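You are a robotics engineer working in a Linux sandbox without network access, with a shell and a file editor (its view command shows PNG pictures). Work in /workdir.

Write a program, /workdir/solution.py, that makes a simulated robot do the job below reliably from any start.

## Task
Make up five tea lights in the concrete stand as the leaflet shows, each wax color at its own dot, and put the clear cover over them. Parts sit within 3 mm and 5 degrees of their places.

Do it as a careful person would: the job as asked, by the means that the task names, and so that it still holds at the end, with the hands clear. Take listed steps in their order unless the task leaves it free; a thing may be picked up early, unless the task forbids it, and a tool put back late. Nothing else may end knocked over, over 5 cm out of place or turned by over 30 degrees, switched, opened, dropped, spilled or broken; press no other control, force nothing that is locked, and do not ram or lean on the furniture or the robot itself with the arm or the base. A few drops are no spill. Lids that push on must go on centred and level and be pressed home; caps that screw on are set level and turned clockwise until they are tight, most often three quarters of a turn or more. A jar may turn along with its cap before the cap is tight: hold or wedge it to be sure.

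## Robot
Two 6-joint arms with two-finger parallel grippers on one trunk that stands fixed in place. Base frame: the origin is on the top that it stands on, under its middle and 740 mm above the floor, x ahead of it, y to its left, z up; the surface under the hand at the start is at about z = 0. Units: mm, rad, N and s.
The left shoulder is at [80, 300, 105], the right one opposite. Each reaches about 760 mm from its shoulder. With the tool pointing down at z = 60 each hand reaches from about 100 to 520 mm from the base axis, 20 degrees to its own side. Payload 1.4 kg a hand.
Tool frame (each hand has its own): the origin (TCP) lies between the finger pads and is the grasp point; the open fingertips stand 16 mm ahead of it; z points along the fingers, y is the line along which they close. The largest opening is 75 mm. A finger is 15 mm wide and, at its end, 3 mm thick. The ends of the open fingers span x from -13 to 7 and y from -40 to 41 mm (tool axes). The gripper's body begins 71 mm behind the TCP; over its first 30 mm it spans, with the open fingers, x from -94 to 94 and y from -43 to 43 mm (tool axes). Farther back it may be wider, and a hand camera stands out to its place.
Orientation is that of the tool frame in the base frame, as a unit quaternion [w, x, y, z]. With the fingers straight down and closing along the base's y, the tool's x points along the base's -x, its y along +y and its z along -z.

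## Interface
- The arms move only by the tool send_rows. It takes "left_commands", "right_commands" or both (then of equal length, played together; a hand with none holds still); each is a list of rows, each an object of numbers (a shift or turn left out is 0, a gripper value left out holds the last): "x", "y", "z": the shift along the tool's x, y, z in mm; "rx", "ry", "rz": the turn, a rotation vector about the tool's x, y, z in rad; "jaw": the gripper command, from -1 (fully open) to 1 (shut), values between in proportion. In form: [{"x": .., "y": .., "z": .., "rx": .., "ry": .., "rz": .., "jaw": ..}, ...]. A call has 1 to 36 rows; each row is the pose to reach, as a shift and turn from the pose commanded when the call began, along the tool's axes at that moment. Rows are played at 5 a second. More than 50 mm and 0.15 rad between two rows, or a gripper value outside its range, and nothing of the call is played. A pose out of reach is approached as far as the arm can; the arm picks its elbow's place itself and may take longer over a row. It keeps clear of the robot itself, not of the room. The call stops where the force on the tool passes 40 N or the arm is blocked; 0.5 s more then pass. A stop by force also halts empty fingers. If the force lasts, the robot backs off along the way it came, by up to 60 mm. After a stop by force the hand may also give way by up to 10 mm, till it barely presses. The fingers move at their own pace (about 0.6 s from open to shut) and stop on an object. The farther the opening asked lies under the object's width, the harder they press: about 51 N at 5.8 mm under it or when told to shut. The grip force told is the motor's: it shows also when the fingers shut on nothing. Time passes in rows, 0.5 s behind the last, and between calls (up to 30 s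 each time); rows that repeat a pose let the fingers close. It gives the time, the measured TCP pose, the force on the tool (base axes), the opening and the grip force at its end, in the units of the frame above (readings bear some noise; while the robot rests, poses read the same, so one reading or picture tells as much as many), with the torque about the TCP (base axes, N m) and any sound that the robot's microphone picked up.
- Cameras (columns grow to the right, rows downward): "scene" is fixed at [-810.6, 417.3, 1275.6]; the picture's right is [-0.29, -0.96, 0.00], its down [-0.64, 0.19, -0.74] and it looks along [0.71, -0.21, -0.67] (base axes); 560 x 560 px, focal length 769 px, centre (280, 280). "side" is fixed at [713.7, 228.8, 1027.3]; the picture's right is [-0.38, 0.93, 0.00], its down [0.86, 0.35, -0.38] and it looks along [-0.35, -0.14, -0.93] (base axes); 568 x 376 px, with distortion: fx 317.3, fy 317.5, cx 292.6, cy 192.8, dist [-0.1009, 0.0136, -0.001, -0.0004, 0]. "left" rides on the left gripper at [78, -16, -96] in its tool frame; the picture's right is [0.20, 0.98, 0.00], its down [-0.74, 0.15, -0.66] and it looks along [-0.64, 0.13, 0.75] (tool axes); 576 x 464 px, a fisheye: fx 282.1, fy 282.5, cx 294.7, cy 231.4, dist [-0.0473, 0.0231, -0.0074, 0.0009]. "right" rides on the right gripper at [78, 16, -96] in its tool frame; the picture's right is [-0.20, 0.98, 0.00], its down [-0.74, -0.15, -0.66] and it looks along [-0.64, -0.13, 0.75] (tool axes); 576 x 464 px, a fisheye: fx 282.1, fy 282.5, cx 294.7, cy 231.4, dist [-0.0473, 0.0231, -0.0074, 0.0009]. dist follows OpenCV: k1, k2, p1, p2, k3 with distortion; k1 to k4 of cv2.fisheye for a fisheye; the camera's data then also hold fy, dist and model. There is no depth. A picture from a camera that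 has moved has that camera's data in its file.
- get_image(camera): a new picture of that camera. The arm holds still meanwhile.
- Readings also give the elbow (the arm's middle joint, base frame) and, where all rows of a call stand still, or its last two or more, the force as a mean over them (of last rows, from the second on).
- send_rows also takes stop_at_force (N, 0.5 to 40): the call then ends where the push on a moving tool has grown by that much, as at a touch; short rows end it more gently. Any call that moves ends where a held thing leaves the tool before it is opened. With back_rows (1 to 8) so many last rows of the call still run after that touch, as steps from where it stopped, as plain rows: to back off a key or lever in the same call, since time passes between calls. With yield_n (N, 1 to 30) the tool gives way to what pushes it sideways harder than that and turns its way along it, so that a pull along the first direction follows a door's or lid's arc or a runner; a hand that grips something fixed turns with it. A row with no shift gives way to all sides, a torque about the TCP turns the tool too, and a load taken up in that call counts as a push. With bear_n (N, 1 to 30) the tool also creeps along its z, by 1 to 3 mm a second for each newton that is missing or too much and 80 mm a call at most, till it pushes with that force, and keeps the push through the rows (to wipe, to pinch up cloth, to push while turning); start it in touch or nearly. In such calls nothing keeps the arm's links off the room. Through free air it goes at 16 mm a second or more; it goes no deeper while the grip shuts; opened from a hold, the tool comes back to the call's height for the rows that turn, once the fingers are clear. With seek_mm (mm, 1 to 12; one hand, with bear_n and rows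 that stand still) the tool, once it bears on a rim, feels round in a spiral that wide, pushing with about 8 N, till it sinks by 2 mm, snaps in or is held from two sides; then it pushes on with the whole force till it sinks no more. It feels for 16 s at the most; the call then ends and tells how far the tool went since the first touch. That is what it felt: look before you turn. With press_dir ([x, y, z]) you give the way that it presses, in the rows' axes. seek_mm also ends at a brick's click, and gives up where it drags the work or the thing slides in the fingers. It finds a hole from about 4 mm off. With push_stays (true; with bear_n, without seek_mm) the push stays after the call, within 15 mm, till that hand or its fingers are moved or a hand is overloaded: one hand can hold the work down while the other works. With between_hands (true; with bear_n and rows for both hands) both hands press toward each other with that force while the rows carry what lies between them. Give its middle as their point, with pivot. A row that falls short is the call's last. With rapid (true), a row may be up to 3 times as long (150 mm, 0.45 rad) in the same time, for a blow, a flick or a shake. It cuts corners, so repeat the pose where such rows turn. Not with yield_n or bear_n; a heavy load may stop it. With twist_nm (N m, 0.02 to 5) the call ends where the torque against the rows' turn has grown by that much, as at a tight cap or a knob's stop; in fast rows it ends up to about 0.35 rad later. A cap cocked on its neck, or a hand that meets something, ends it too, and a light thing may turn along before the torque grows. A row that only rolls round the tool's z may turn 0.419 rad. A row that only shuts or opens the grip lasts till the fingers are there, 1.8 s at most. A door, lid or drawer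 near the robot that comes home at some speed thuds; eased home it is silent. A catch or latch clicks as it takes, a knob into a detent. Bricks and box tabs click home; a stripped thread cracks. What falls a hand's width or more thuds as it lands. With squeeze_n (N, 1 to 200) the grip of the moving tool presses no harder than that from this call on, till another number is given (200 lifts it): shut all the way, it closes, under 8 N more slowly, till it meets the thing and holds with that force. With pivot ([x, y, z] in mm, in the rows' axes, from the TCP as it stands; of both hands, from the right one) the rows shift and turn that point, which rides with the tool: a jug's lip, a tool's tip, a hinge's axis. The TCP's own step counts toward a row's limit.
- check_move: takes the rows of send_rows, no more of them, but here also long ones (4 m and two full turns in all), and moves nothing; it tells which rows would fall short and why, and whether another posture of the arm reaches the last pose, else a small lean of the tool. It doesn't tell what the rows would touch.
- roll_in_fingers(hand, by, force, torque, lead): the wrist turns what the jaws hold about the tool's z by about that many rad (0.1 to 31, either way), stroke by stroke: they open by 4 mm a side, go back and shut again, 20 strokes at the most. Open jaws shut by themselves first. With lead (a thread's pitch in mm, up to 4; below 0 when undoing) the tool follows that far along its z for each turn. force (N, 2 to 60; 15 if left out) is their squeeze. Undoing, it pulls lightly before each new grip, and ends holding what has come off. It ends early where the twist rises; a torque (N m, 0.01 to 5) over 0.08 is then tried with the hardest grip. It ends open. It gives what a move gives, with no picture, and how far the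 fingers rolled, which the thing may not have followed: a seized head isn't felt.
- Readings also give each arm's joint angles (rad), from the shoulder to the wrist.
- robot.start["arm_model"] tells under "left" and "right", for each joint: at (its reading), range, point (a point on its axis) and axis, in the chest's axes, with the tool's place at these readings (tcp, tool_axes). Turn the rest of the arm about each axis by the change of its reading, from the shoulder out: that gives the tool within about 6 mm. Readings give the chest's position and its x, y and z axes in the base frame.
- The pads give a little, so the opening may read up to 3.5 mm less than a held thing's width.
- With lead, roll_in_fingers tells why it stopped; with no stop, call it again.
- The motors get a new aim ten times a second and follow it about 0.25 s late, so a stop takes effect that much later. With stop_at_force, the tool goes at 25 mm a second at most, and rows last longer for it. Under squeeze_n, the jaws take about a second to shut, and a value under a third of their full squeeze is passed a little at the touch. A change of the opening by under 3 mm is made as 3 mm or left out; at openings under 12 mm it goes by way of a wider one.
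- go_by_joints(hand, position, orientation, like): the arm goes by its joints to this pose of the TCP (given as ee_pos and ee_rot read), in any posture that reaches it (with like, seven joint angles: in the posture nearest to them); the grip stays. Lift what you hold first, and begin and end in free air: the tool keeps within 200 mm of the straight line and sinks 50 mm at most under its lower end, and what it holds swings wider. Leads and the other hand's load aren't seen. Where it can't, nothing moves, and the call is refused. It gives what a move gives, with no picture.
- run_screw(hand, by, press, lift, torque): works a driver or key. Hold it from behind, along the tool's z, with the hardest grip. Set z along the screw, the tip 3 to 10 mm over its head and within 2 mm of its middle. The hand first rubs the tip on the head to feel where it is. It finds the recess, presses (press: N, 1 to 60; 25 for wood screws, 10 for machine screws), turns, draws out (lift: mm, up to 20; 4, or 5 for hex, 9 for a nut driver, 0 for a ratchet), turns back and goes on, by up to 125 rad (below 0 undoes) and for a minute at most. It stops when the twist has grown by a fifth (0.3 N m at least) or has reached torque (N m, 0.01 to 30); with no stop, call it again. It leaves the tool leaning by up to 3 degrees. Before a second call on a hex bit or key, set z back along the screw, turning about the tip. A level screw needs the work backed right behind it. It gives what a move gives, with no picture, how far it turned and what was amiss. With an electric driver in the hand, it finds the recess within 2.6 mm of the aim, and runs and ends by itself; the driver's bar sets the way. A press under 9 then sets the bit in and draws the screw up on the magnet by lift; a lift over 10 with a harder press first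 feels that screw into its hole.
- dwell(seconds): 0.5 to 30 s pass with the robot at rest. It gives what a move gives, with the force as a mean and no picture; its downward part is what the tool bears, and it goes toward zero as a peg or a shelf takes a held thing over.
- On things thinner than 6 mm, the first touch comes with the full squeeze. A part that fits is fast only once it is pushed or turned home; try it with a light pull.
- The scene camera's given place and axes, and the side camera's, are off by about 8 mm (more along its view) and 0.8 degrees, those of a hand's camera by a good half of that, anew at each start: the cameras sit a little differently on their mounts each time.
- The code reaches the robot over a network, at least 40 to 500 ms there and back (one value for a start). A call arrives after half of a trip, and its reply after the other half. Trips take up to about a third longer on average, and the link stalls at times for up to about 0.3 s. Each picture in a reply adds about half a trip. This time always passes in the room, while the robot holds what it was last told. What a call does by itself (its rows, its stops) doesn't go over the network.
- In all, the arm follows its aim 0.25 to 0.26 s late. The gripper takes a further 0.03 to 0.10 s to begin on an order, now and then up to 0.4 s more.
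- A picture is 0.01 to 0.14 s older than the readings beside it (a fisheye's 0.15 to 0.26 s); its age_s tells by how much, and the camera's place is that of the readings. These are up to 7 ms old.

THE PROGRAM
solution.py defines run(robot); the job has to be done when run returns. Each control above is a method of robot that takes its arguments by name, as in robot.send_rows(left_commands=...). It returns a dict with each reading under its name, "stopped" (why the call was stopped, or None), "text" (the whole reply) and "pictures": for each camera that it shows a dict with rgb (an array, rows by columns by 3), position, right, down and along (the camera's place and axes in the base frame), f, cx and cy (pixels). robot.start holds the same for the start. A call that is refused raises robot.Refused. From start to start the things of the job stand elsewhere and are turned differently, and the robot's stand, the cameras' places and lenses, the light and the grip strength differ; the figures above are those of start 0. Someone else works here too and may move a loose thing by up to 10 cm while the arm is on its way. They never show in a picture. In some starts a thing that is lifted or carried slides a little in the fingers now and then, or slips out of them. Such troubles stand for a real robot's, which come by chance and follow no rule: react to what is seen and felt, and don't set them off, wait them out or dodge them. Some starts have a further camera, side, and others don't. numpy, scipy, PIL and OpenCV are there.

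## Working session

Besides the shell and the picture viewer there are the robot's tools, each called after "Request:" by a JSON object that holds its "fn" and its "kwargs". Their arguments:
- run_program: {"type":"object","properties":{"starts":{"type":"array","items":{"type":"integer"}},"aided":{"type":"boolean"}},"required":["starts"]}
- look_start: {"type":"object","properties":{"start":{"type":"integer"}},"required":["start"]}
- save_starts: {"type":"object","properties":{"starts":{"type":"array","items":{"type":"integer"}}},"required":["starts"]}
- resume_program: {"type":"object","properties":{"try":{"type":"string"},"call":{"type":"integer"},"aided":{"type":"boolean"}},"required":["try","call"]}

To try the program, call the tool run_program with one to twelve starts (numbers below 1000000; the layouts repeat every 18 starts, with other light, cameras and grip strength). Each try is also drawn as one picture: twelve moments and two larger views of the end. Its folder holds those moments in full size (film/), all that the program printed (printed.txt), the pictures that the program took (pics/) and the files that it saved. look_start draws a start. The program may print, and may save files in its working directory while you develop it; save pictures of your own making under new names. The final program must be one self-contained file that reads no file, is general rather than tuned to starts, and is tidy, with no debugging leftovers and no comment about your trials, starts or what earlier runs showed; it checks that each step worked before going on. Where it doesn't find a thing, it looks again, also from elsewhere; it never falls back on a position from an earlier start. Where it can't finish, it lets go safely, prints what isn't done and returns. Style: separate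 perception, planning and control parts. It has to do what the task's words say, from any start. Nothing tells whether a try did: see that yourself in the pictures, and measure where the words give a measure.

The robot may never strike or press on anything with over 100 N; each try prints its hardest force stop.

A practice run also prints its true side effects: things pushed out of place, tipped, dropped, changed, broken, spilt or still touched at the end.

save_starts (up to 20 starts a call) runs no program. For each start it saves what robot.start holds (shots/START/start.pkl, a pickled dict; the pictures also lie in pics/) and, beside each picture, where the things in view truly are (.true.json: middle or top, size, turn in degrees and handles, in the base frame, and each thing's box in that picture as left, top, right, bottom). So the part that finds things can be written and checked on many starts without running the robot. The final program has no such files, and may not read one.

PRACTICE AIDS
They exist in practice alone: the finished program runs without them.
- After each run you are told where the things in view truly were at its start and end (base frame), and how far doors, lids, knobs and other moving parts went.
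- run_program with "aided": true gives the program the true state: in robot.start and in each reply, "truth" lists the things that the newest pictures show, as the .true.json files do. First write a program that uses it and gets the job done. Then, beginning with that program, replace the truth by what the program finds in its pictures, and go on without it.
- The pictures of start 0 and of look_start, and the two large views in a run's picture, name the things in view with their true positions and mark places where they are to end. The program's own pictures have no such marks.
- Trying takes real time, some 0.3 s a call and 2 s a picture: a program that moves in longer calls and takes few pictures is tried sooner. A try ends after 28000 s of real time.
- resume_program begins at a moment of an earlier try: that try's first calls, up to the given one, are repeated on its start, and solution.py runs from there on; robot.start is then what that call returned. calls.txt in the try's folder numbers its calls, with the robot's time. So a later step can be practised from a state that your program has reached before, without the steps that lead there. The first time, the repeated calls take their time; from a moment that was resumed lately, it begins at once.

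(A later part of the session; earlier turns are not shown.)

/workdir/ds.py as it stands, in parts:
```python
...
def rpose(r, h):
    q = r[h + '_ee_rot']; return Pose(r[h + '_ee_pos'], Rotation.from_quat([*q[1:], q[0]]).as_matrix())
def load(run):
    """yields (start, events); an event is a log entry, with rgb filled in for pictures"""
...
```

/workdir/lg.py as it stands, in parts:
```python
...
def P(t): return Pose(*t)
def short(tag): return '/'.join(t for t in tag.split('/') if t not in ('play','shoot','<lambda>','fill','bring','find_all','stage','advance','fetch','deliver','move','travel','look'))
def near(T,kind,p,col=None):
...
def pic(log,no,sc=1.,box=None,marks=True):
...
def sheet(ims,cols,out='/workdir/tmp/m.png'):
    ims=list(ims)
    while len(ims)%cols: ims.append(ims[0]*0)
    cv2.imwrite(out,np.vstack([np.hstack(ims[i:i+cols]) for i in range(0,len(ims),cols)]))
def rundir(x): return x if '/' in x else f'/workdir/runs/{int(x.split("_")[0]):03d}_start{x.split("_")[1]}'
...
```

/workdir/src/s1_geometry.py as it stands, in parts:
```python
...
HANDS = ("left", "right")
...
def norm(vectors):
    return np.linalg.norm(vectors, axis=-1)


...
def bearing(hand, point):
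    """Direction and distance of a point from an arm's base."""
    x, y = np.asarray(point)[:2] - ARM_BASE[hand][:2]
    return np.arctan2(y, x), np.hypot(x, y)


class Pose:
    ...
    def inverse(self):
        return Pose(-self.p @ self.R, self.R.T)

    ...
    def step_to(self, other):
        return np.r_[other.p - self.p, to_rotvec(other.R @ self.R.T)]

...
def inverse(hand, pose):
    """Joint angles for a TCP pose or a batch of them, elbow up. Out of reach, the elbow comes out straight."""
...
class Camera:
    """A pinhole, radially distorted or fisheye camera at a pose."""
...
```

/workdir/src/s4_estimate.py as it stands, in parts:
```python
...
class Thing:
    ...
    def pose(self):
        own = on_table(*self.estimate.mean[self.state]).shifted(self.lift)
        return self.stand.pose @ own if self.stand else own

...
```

```bash
cd /workdir && python3 lg.py 21_107 318 378 | grep -v PIC | cut -c1-150; python3 lg.py 21_101 344 392 | grep -v PIC | grep -v survey| cut -c1-150; python3 - <<'E'
import sys; sys.path.insert(0,'/workdir')
from lg import *
ims=[]
for run,nos in (('21_107',(325,326,338)),('21_101',(349,351,352))):
    s,log=load(rundir(run))
    for n in nos:
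        while log[n-1]['name']!='get_image': n-=1
        ims.append(pic(log,n))
sheet(ims,3)
E
```

```text
318 l persist/put_in/line_up/glide/push 13 [ 0.2  0.4 11.5] tcp [402.6 257.2  52.2] p3 op 1.4 g 11.6 F [0.7, -1.5, -0.5] 
320 l persist/leave/release/grip 2 [0. 0. 0.] tcp [402.2 257.6  52.4] p3 op 13.3 g 0.1 F [-0.8, -0.1, -0.1] 
321 l persist/leave/withdraw 5 [ -0.5  -0.7 -16.3] tcp [402.7 257.1  65.9] p3 op 13.3 g 0.1 F [3.3, -0.4, -0.6] 
323 l persist/hand/park/go 17 [279.  108.4 -93.7] tcp [187.3 455.6 169.9] p7 op 13.3 g 0.0 F [1.2, 1.1, 2.0] 
324 r persist/pick/approach/go 21 [ 91.9 191.6  97.7] tcp [ 48.9 -76.7  62.5] p39 op 19.6 g 0.0 F [-1.0, 0.2, 3.2] 
327 r persist/recover/grip 2 [0. 0. 0.] tcp [ 48.8 -76.7  62.4] p39 op 19.6 g 0.1 F [-0.9, 0.4, 0.7] 
328 r persist/find/survey/go 20 [ 36.6 -21.9 -93.8] tcp [ 110.4 -137.3  112.1] p14 op 74.5 g 0.0 F [0.4, 0.4, 1.4] 
330 r persist/find/survey/go 11 [-50.5  27.  -20.5] tcp [131.1 -82.  114.8] p7 op 74.5 g 0.1 F [0.5, -1.0, -0.9] 
332 r persist/find/survey/go 9 [-0.  -0.2  0.2] tcp [132.1 -80.5 114.5] p7 op 74.5 g 0.1 F [0.7, 1.3, 1.6] 
334 r persist/find/survey/go 7 [ -39.3 -101.2  -24.6] tcp [161.4  26.  124.8] p6 op 74.5 g 0.0 F [0.2, 1.0, 1.5] 
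336 r persist/pick/approach/go 14 [-24.6 148.4  52.9] tcp [ 54.8 -72.   60.9] p39 op 20.3 g 0.0 F [0.2, -0.6, 0.5] 
339 r persist/recover/grip 2 [0. 0. 0.] tcp [ 55.4 -72.   60.7] p39 op 20.3 g 0.1 F [-0.3, 1.0, 1.0] 
340 r persist/recover/withdraw 4 [-1.1 -0.1 -5. ] tcp [ 56.7 -74.5  62.4] p39 op 20.3 g 0.1 F [-0.2, -0.1, -0.5] 
341 r persist/find/survey/go 18 [ 37.1  22.2 -88.6] tcp [ 110.  -138.9  109.4] p14 op 75.1 g 0.0 F [-0.6, -0.5, -0.3] 
343 r persist/find/survey/go 11 [-50.6  26.9 -20.4] tcp [130.  -82.2 115.6] p7 op 75.1 g 0.0 F [0.0, -1.1, -1.7] 
345 r persist/find/survey/go 9 [ 0.  -0.2  0.2] tcp [131.4 -81.1 114.2] p7 op 75.1 g 0.1 F [1.1, 0.4, 0.3] 
347 r persist/find/survey/go 7 [ -39.5 -101.5  -24.4] tcp [161.9  22.7 124.9] p5 op 75.1 g 0.0 F [-0.2, -1.4, -1.2] 
349 r persist/pick/approach/go 24 [-27.4 157.2  50.5] tcp [ 46.4 -78.5  62.3] p39 op 20.0 g 0.0 F [-2.6, -1.1, 3.2] 
352 r persist/recover/grip 2 [0. 0. 0.] tcp [ 46.3 -78.6  62.3] p39 op 20.0 g 0.0 F [-0.8, 0.2, 1.2] 
353 r persist/find/survey/go 14 [  15.6 -114.2  -82.1] tcp [171.5 -99.8 114.8] p7 op 75.1 g 0.0 F [-2.9, -6.8, -3.6] 
355 r persist/find/survey/go 5 [-18.6  44.1   0.4] tcp [131.  -81.4 113.9] p7 op 75.1 g 0.1 F [1.6, 1.5, -0.3] 
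357 r persist/find/survey/go 9 [-0.  -0.2  0.2] tcp [131.8 -80.7 113.8] p7 op 75.1 g 0.1 F [0.6, 1.5, 1.3] 
359 r persist/find/survey/go 23 [-10.2  72.   13. ] tcp [  77.6 -131.1  109.5] p14 op 75.1 g 0.1 F [0.6, 1.4, 0.0] 
361 r persist/pick/approach/go 23 [ 2.2 76.5 31.9] tcp [ 54.7 -71.   62.8] p36 op 20.0 g 0.0 F [0.0, 0.2, 1.6] 
364 r persist/recover/grip 2 [0. 0. 0.] tcp [ 54.  -70.9  63.1] p36 op 20.0 g 0.1 F [-0.7, -0.2, 0.5] 
365 r persist/find/survey/go 14 [  62.5  -45.6 -112.5] tcp [ 173.9 -100.6  113.3] p7 op 75.1 g 0.0 F [-0.4, -0.5, -0.4] 
367 r persist/find/survey/go 5 [-18.7  44.6   0.3] tcp [131.8 -81.1 114.4] p7 op 75.1 g 0.0 F [0.3, -0.9, -0.9] 
369 r persist/find/survey/go 9 [-0.  -0.2  0.2] tcp [130.9 -81.  114.3] p7 op 75.1 g 0.0 F [0.5, 1.8, 1.0] 
371 r persist/find/survey/go 23 [-10.3  72.   13. ] tcp [  77.6 -130.2  109.8] p14 op 75.1 g 0.1 F [-0.2, 1.6, -1.0] 
373 r persist/pick/approach/go 17 [10.4 73.3 33.2] tcp [ 51.6 -86.8  69.4] p32 op 20.0 g 0.1 F [-1.2, 2.9, 4.4] 
374 r persist/pick/approach/go 10 [-6.3 -3.7 14.7] tcp [ 55.6 -71.6  59.6] p39 op 20.0 g 0.0 F [-1.6, -1.7, -1.9] 
377 r persist/recover/grip 2 [0. 0. 0.] tcp [ 55.8 -72.1  59.5] p39 op 20.0 g 0.0 F [-1.0, -0.3, -0.6] 
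378 r persist/recover/withdraw 4 [-0.7 -0.9 -5.2] tcp [ 58.5 -73.8  63.6] p39 op 20.0 g 0.0 F [-0.9, 0.8, -1.1] 
344 r persist/leave/withdraw 5 [  0.8  -0.2 -16.2] tcp [391.2 -60.2  66.3] p3 op 12.5 g 0.0 F [-0.9, -0.5, -0.9] 
346 r persist/hand/park/go 18 [ -40.4 -235.1  -97.2] tcp [ 257.6 -259.5  169.7] p7 op 12.5 g 0.1 F [0.9, 0.6, 0.8] 
347 l persist/pick/approach/go 35 [  44.5 -637.7   70.3] tcp [652.5  55.9  57.5] p42 op 19.5 g 0.1 F [-11.5, 5.2, -2.7] 
350 l persist/pick/approach/line_up/glide/push 13 [ 5.8 -0.3 13.5] tcp [657.1  50.3  44.3] p42 op 19.5 g 0.0 F [-0.8, 0.7, -0.3] 
353 l persist/recover/grip 2 [0. 0. 0.] tcp [656.8  50.4  43.5] p42 op 19.5 g 0.0 F [-2.0, 0.7, -1.7] 
354 l persist/recover/withdraw 5 [ -8.    0.1 -18.9] tcp [650.7  52.3  67.7] p42 op 19.5 g 0.0 F [-4.9, 1.8, -1.2] 
364 r persist/hand/park/go 18 [  81.9 -272.2 -294.5] tcp [ 257.1 -260.6  169.5] p7 op 74.5 g 0.0 F [1.3, 0.1, 0.8] 
365 l persist/pick/approach/go 35 [  44.1 -637.8   69.9] tcp [651.7  57.2  46.7] p40 op 19.5 g 0.0 F [0.5, 1.2, -2.0] 
368 l persist/recover/grip 2 [0. 0. 0.] tcp [648.7  58.1  39.6] p39 op 19.5 g 0.0 F [-2.0, 1.2, -3.9] 
369 l persist/recover/withdraw 5 [  8.1   2.9 -12.7] tcp [640.3  61.1  55.1] p38 op 19.5 g 0.0 F [9.7, -3.6, 0.6] 
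379 r persist/pick/approach/go 14 [-70.5 -54.3  72.4] tcp [ 667.3 -119.    61.9] p48 op 19.9 g 0.0 F [-17.1, -2.9, -2.7] 
381 r persist/pick/approach/line_up/glide/push 13 [ 5.8 -0.7 12.5] tcp [ 673.2 -116.8   46.1] p48 op 19.9 g 0.0 F [1.6, 0.2, -0.1] 
383 r persist/pick/approach/line_up/glide/push 13 [-1.6  1.8  0.3] tcp [ 673.3 -117.    45.4] p48 op 19.9 g 0.1 F [1.9, 0.4, 1.2] 
385 r persist/pick/approach/line_up/glide/push 13 [ 5.7 -1.  13.6] tcp [ 678.7 -114.5   35.1] p48 op 19.9 g 0.0 F [-2.8, -1.6, -0.2] 
387 r persist/pick/approach/line_up/glide/push 13 [-0.1  0.   0.2] tcp [ 679.3 -114.6   29.5] p48 op 19.9 g 0.1 F [-14.7, -3.2, -2.3] 
390 r persist/recover/grip 2 [0. 0. 0.] tcp [ 679.  -114.4   30. ] p48 op 19.9 g 0.1 F [-1.6, -0.3, -1.2] 
391 r persist/recover/withdraw 6 [-11.8   0.5 -30. ] tcp [ 667.1 -118.1   55.7] p48 op 19.9 g 0.0 F [3.5, 2.2, -1.6] 
```

View /workdir/tmp/m.png

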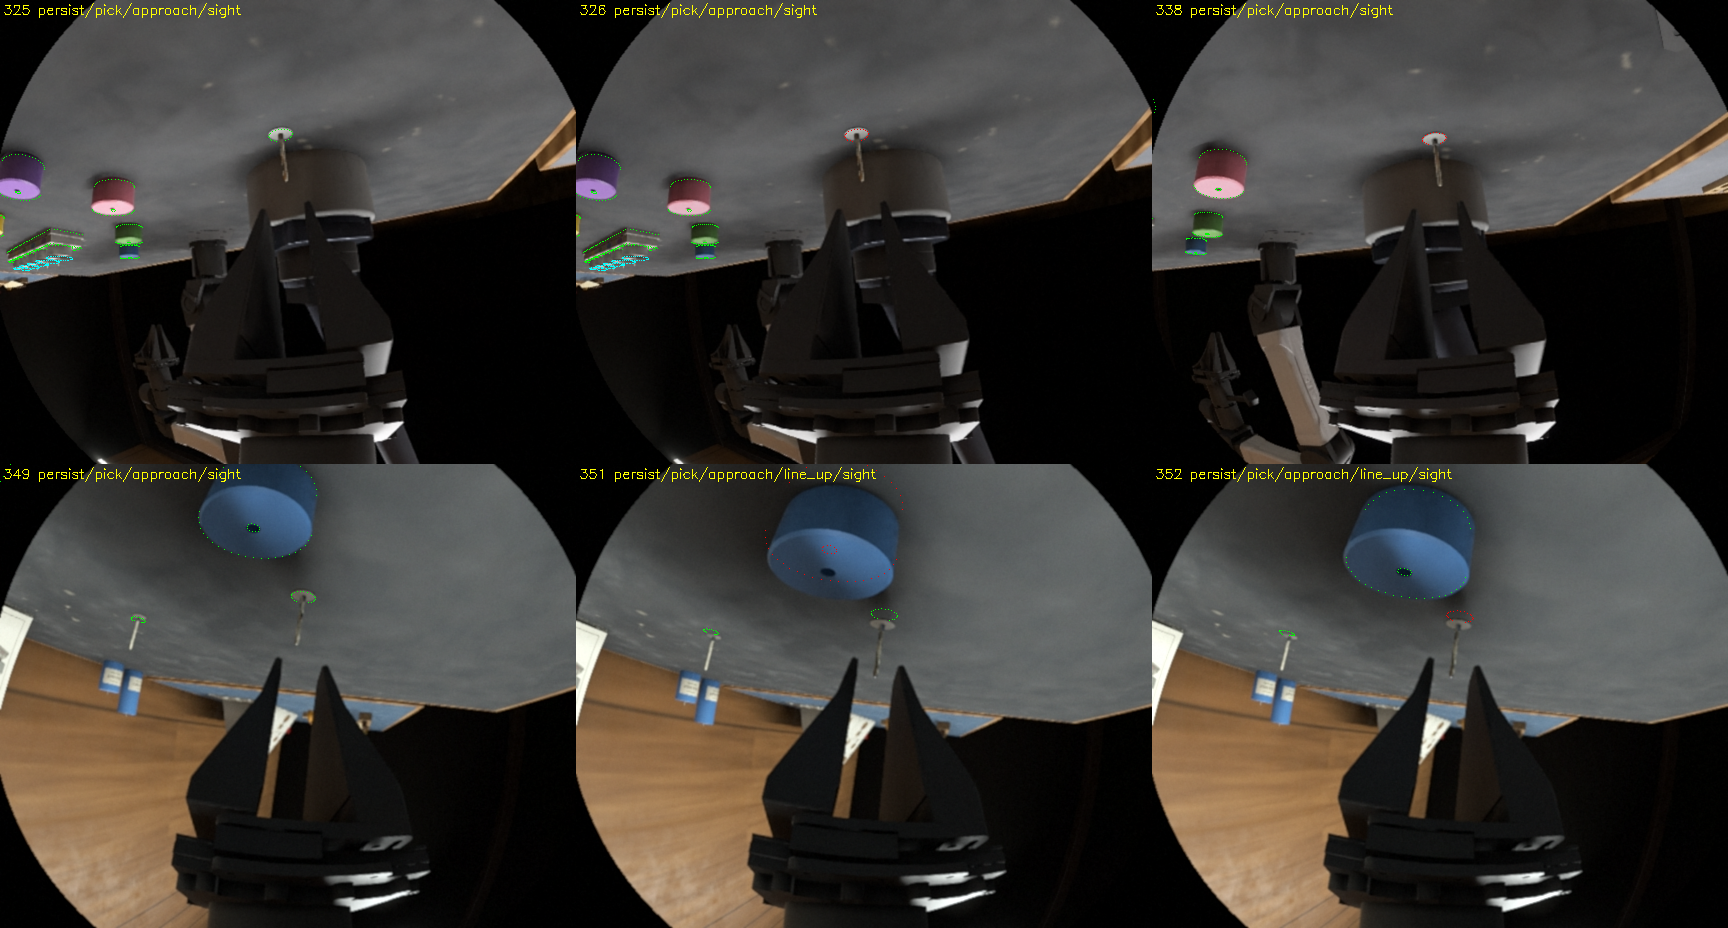

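```bash
cd /workdir && grep -n "def mast_spheres" -A8 src/s1_geometry.py; cat > tmp/cr.py <<'E'
import sys; sys.path.insert(0,'/workdir')
from lg import *
R=[]
for run in sorted(glob.glob('/workdir/runs/021_*')):
    s,log=load(run); last={h:rpose(s,h) for h in HANDS}; mount={h:last[h].inverse()@Camera(s['pictures'][h]).pose for h in HANDS}; kind={}
    for e in log:
        if e['name']=='send_rows':
            h='left' if 'left_commands' in e['args'] else 'right'; last[h]=rpose(e['reply'],h); kind[h]=('push' in e['tag'])
        elif e['name']=='get_image':
            h=e['args']['camera']; p=e['reply']['pictures'][h]; p=dict(p,rgb=s['pictures'][h]['rgb'])
            T=Camera(p).pose@mount[h].inverse(); d=last[h].step_to(T)
            R.append((bearing(h,last[h].p)[1],kind[h],*d[:3],*np.degrees(d[3:])))
            if run.endswith('101') and e['no'] in (348,349,351,352,366,367,380,382,384,386,388,389): print(e['no'],np.round(R[-1],2),p['age_s'])
R=np.array(R)
for push in (0,1):
  for a,b in ((0,300),(300,400),(400,500),(500,560),(560,620),(620,900)):
    m=R[(R[:,0]>a)&(R[:,0]<=b)&(R[:,1]==push)]
    if len(m): print(push,a,len(m),'pos',np.percentile(norm(m[:,2:5]),[50,90,99,100]),'rot',np.percentile(norm(m[:,5:]),[50,90,99]))
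E
python3 tmp/cr.py
```

```text
249:def mast_spheres():
250-    centres = np.vstack([np.linspace(POLE[0], POLE[1], 16), np.linspace(POLE[1], POLE[2], 5), 20.0 * UP])
251-    return centres, np.r_[np.full(len(centres) - 1, 40.0), 56.0]
252-
253-
254-def leaflet_distance(local):
255-    """Distance of points, given in the leaflet's frame, from the wedge that it fills."""
256-    foot, top, rear = LEAFLET
257-    front, back = (unit(np.cross([1.0, 0.0, 0.0], b - a)) for a, b in ((foot, top), (top, rear)))
348 [644.95   0.     0.33  -0.6    1.41  -0.14  -0.24  -0.01] 0.196
349 [644.95   0.     1.2   -0.83   4.48  -0.3   -0.65  -0.  ] 0.207
351 [651.8    1.     0.02  -0.54   0.38  -0.05   0.06  -0.1 ] 0.198
352 [651.8    1.     0.02  -0.54   0.39  -0.05   0.06  -0.1 ] 0.185
366 [643.89   0.    -3.4    1.35  -8.75   0.43   1.33  -0.14] 0.19
367 [643.89   0.    -2.73   1.06  -7.18   0.34   1.13  -0.12] 0.177
380 [643.9    0.    -0.16  -0.07   0.27  -0.09   0.07   0.01] 0.23
382 [649.66   1.     0.04  -0.36   0.11   0.01  -0.05   0.07] 0.222
384 [650.32   1.    -0.05   0.13   0.13   0.06  -0.01  -0.02] 0.214
386 [656.06   1.     0.22   0.     0.23   0.05  -0.01   0.01] 0.205
388 [656.69   1.    -0.22  -0.11   0.36   0.02   0.09   0.13] 0.231
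389 [656.69   1.    -0.12  -0.08   0.74   0.03   0.05   0.15] 0.234
0 0 547 pos [0.83 1.38 1.83 2.44] rot [0.13 0.21 0.27]
0 300 544 pos [0.67 1.23 1.62 2.25] rot [0.11 0.17 0.24]
0 400 270 pos [0.77 1.59 2.   2.17] rot [0.12 0.2  0.28]
0 500 193 pos [0.83 1.36 1.72 2.48] rot [0.12 0.2  0.3 ]
0 560 149 pos [0.88 1.39 2.46 3.81] rot [0.12 0.22 0.37]
0 620 59 pos [1.15 2.92 8.48 9.48] rot [0.13 0.42 1.28]
1 0 219 pos [0.7  1.24 1.52 1.63] rot [0.11 0.18 0.24]
1 300 471 pos [0.68 1.2  1.7  2.11] rot [0.11 0.17 0.27]
1 400 290 pos [0.8  1.6  2.02 2.36] rot [0.12 0.19 0.28]
1 500 155 pos [0.94 1.29 1.76 3.07] rot [0.11 0.18 0.25]
1 560 63 pos [0.63 0.97 1.22 1.32] rot [0.11 0.17 0.21]
1 620 86 pos [0.66 1.56 2.7  2.74] rot [0.11 0.19 0.23]
```

```bash
cd /workdir && sed -i "s/'move','travel','look')/'move','travel','look','push','persist','line_up')/" lg.py && python3 lg.py 21_90 405 420 | grep -v PIC | cut -c1-130; python3 lg.py 21_90 470 488 | grep -v PIC | cut -c1-130;python3 lg.py 21_90 560 567 | grep -v PIC | cut -c1-130; cat tmp/tr.py | head -20
```

```text
406 r pick/approach/glide 13 [-0.9  0.4 -0.6] tcp [ 646.7 -167.9   40.3] p39 op 20.4 g 0.0 F [9.3, 2.4, 1.2] 
408 r pick/grasp/grip 6 [0. 0. 0.] tcp [ 646.3 -167.9   38.6] p39 op 1.3 g 10.5 F [-1.1, -0.2, -0.1] 
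410 r pick/take_up/withdraw 8 [-32.6  -1.7 -42.5] tcp [ 648.6 -167.4   97.4] p40 op 1.3 g 10.7 F [2.9, 0.1, 1.0] 
412 r put_in/go 12 [ 92.8 174.  -65. ] tcp [487.9 -33.6  69.1] p36 op 1.3 g 10.8 F [-5.3, -4.3, -1.6] 
413 r recover/grip 2 [0. 0. 0.] tcp [488.  -33.5  69.3] p36 op 1.3 g 11.2 F [-4.7, -3.7, -1.8] 
414 r recover/withdraw 5 [-12.8  -1.9 -18.9] tcp [498.6 -25.8  98.4] p39 op 1.5 g 12.0 F [0.5, 0.2, -0.9] 
415 r recover/grip 2 [0. 0. 0.] tcp [498.6 -25.8  98.5] p39 op 1.5 g 11.6 F [0.2, 0.3, -1.1] 
416 r put_in/go 4 [ 9.6  4.3 14.9] tcp [497.6 -22.   88.2] p39 op 1.5 g 12.2 F [0.8, -0.2, 0.9] 
419 r recover/grip 2 [0. 0. 0.] tcp [498.  -22.9  87.9] p39 op 1.5 g 11.7 F [0.6, 0.7, 1.0] 
420 r find/survey/hand/park/go 17 [ 217.1  -58.6 -281.7] tcp [ 258.8 -269.   171.5] p7 op 1.5 g 11.3 F [0.9, 1.0, 0.2] 
471 l pick/grasp/grip 6 [0. 0. 0.] tcp [124.9  99.8  39.8] p15 op 1.5 g 11.5 F [-0.3, -0.4, -0.7] 
473 l pick/take_up/withdraw 8 [ 10.8  -1.7 -51.3] tcp [124.8  98.8  90.9] p15 op 1.5 g 9.4 F [-0.5, 0.4, -1.8] 
475 l put_in/go 26 [-216.3  334.8  -60.1] tcp [520.9 -23.   96.1] p19 op 1.5 g 9.7 F [-7.3, 3.4, -3.5] 
476 l recover/grip 2 [0. 0. 0.] tcp [521.7 -22.8  96.3] p19 op 1.5 g 9.6 F [-9.8, 5.0, -3.6] 
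477 l put_in/go 4 [-12.7  21.4   8.7] tcp [501.7 -11.2  67.9] p15 op 1.5 g 10.0 F [10.8, -5.0, -0.2] 
479 l put_in/glide 13 [-5.7  2.6 16.9] tcp [488.2  -4.6  60.8] p14 op 1.5 g 8.6 F [-2.4, 1.7, 0.1] 
480 l recover/grip 2 [0. 0. 0.] tcp [488.1  -4.5  60.8] p14 op 1.5 g 7.9 F [-3.4, 2.1, -0.6] 
481 l recover/withdraw 6 [  9.9   1.5 -30.8] tcp [504.9 -13.1  90.9] p16 op 1.5 g 9.2 F [-4.8, 1.9, -3.1] 
482 l recover/grip 2 [0. 0. 0.] tcp [504.9 -13.1  90.9] p16 op 1.5 g 8.8 F [-4.6, 1.4, -2.4] 
483 l put_in/go 4 [-3.8  3.   8.5] tcp [491.7  -6.3  74.5] p15 op 1.5 g 9.7 F [12.6, -6.7, 1.1] 
485 l put_in/glide 13 [-6.4  3.5 16.7] tcp [474.1   3.1  60.2] p14 op 1.5 g 9.9 F [-1.5, 0.5, 0.2] 
486 l recover/grip 2 [0. 0. 0.] tcp [474.1   3.1  60.2] p14 op 1.5 g 9.8 F [-1.8, 0.4, -0.5] 
487 l recover/withdraw 6 [  9.5   2.9 -31.3] tcp [474.1   3.2  87.9] p15 op 1.5 g 9.9 F [1.7, -0.7, -0.2] 
488 l set_down/put_down/go 24 [ 63.6 350.9  36.1] tcp [125.9 -24.9  91. ] p15 op 1.5 g 9.4 F [-0.6, 2.8, -0.4] 
560 l pick/approach/glide 13 [ 0.2  1.3 24.6] tcp [433.6  92.9  41.5] p3 op 50.0 g 0.0 F [2.0, -1.5, 0.7] 
562 l pick/approach/glide 13 [ 0.8  0.9 12.8] tcp [431.6  94.1  28.2] p3 op 50.0 g 0.1 F [6.1, -2.8, 0.4] 
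564 l pick/grasp/grip 6 [0. 0. 0.] tcp [431.1  93.9  28.8] p3 op 35.5 g 7.3 F [-2.5, 0.7, -0.1] 
566 l pick/take_up/withdraw 8 [  1.5  -2.6 -53.1] tcp [431.7  93.5  81.9] p3 op 15.8 g 0.0 F [-0.7, 0.3, -2.7] stopped in row 8 (l
567 l recover/grip 2 [0. 0. 0.] tcp [431.5  93.5  81.5] p3 op 0.0 g 37.0 F [-4.5, 2.2, -1.8] 
from lg import *
def track(run,a,b,kind='cup'):
    s,log=load(rundir(run))
    for e in log[a-1:b]:
        r=e['reply']; B=e.get('after')
        if e['name']=='send_rows':
            h='left' if 'left_commands' in e['args'] else 'right'; T=P(B['tool'][h]); tip=T([0,0,16.])
            print(e['no'],h[0],short(e['tag'])[-20:],'tip',tip.round(1),f"p{np.degrees(np.arccos(-T.R[2,2])):.0f} op {r[h+'_opening']}",'F',r[h+'_wrist_force'],r['stopped'] or '')
        elif 'truth' in r:
            t=near(r['truth'],kind,tip)
            if t: print(e['no'],'     ',t['centre'],t.get('size'),{k:v for k,v in t.items() if k not in('name','centre','size','box','handles')})
if __name__=='__main__': track(sys.argv[1],int(sys.argv[2]),int(sys.argv[3]),*sys.argv[4:])
```

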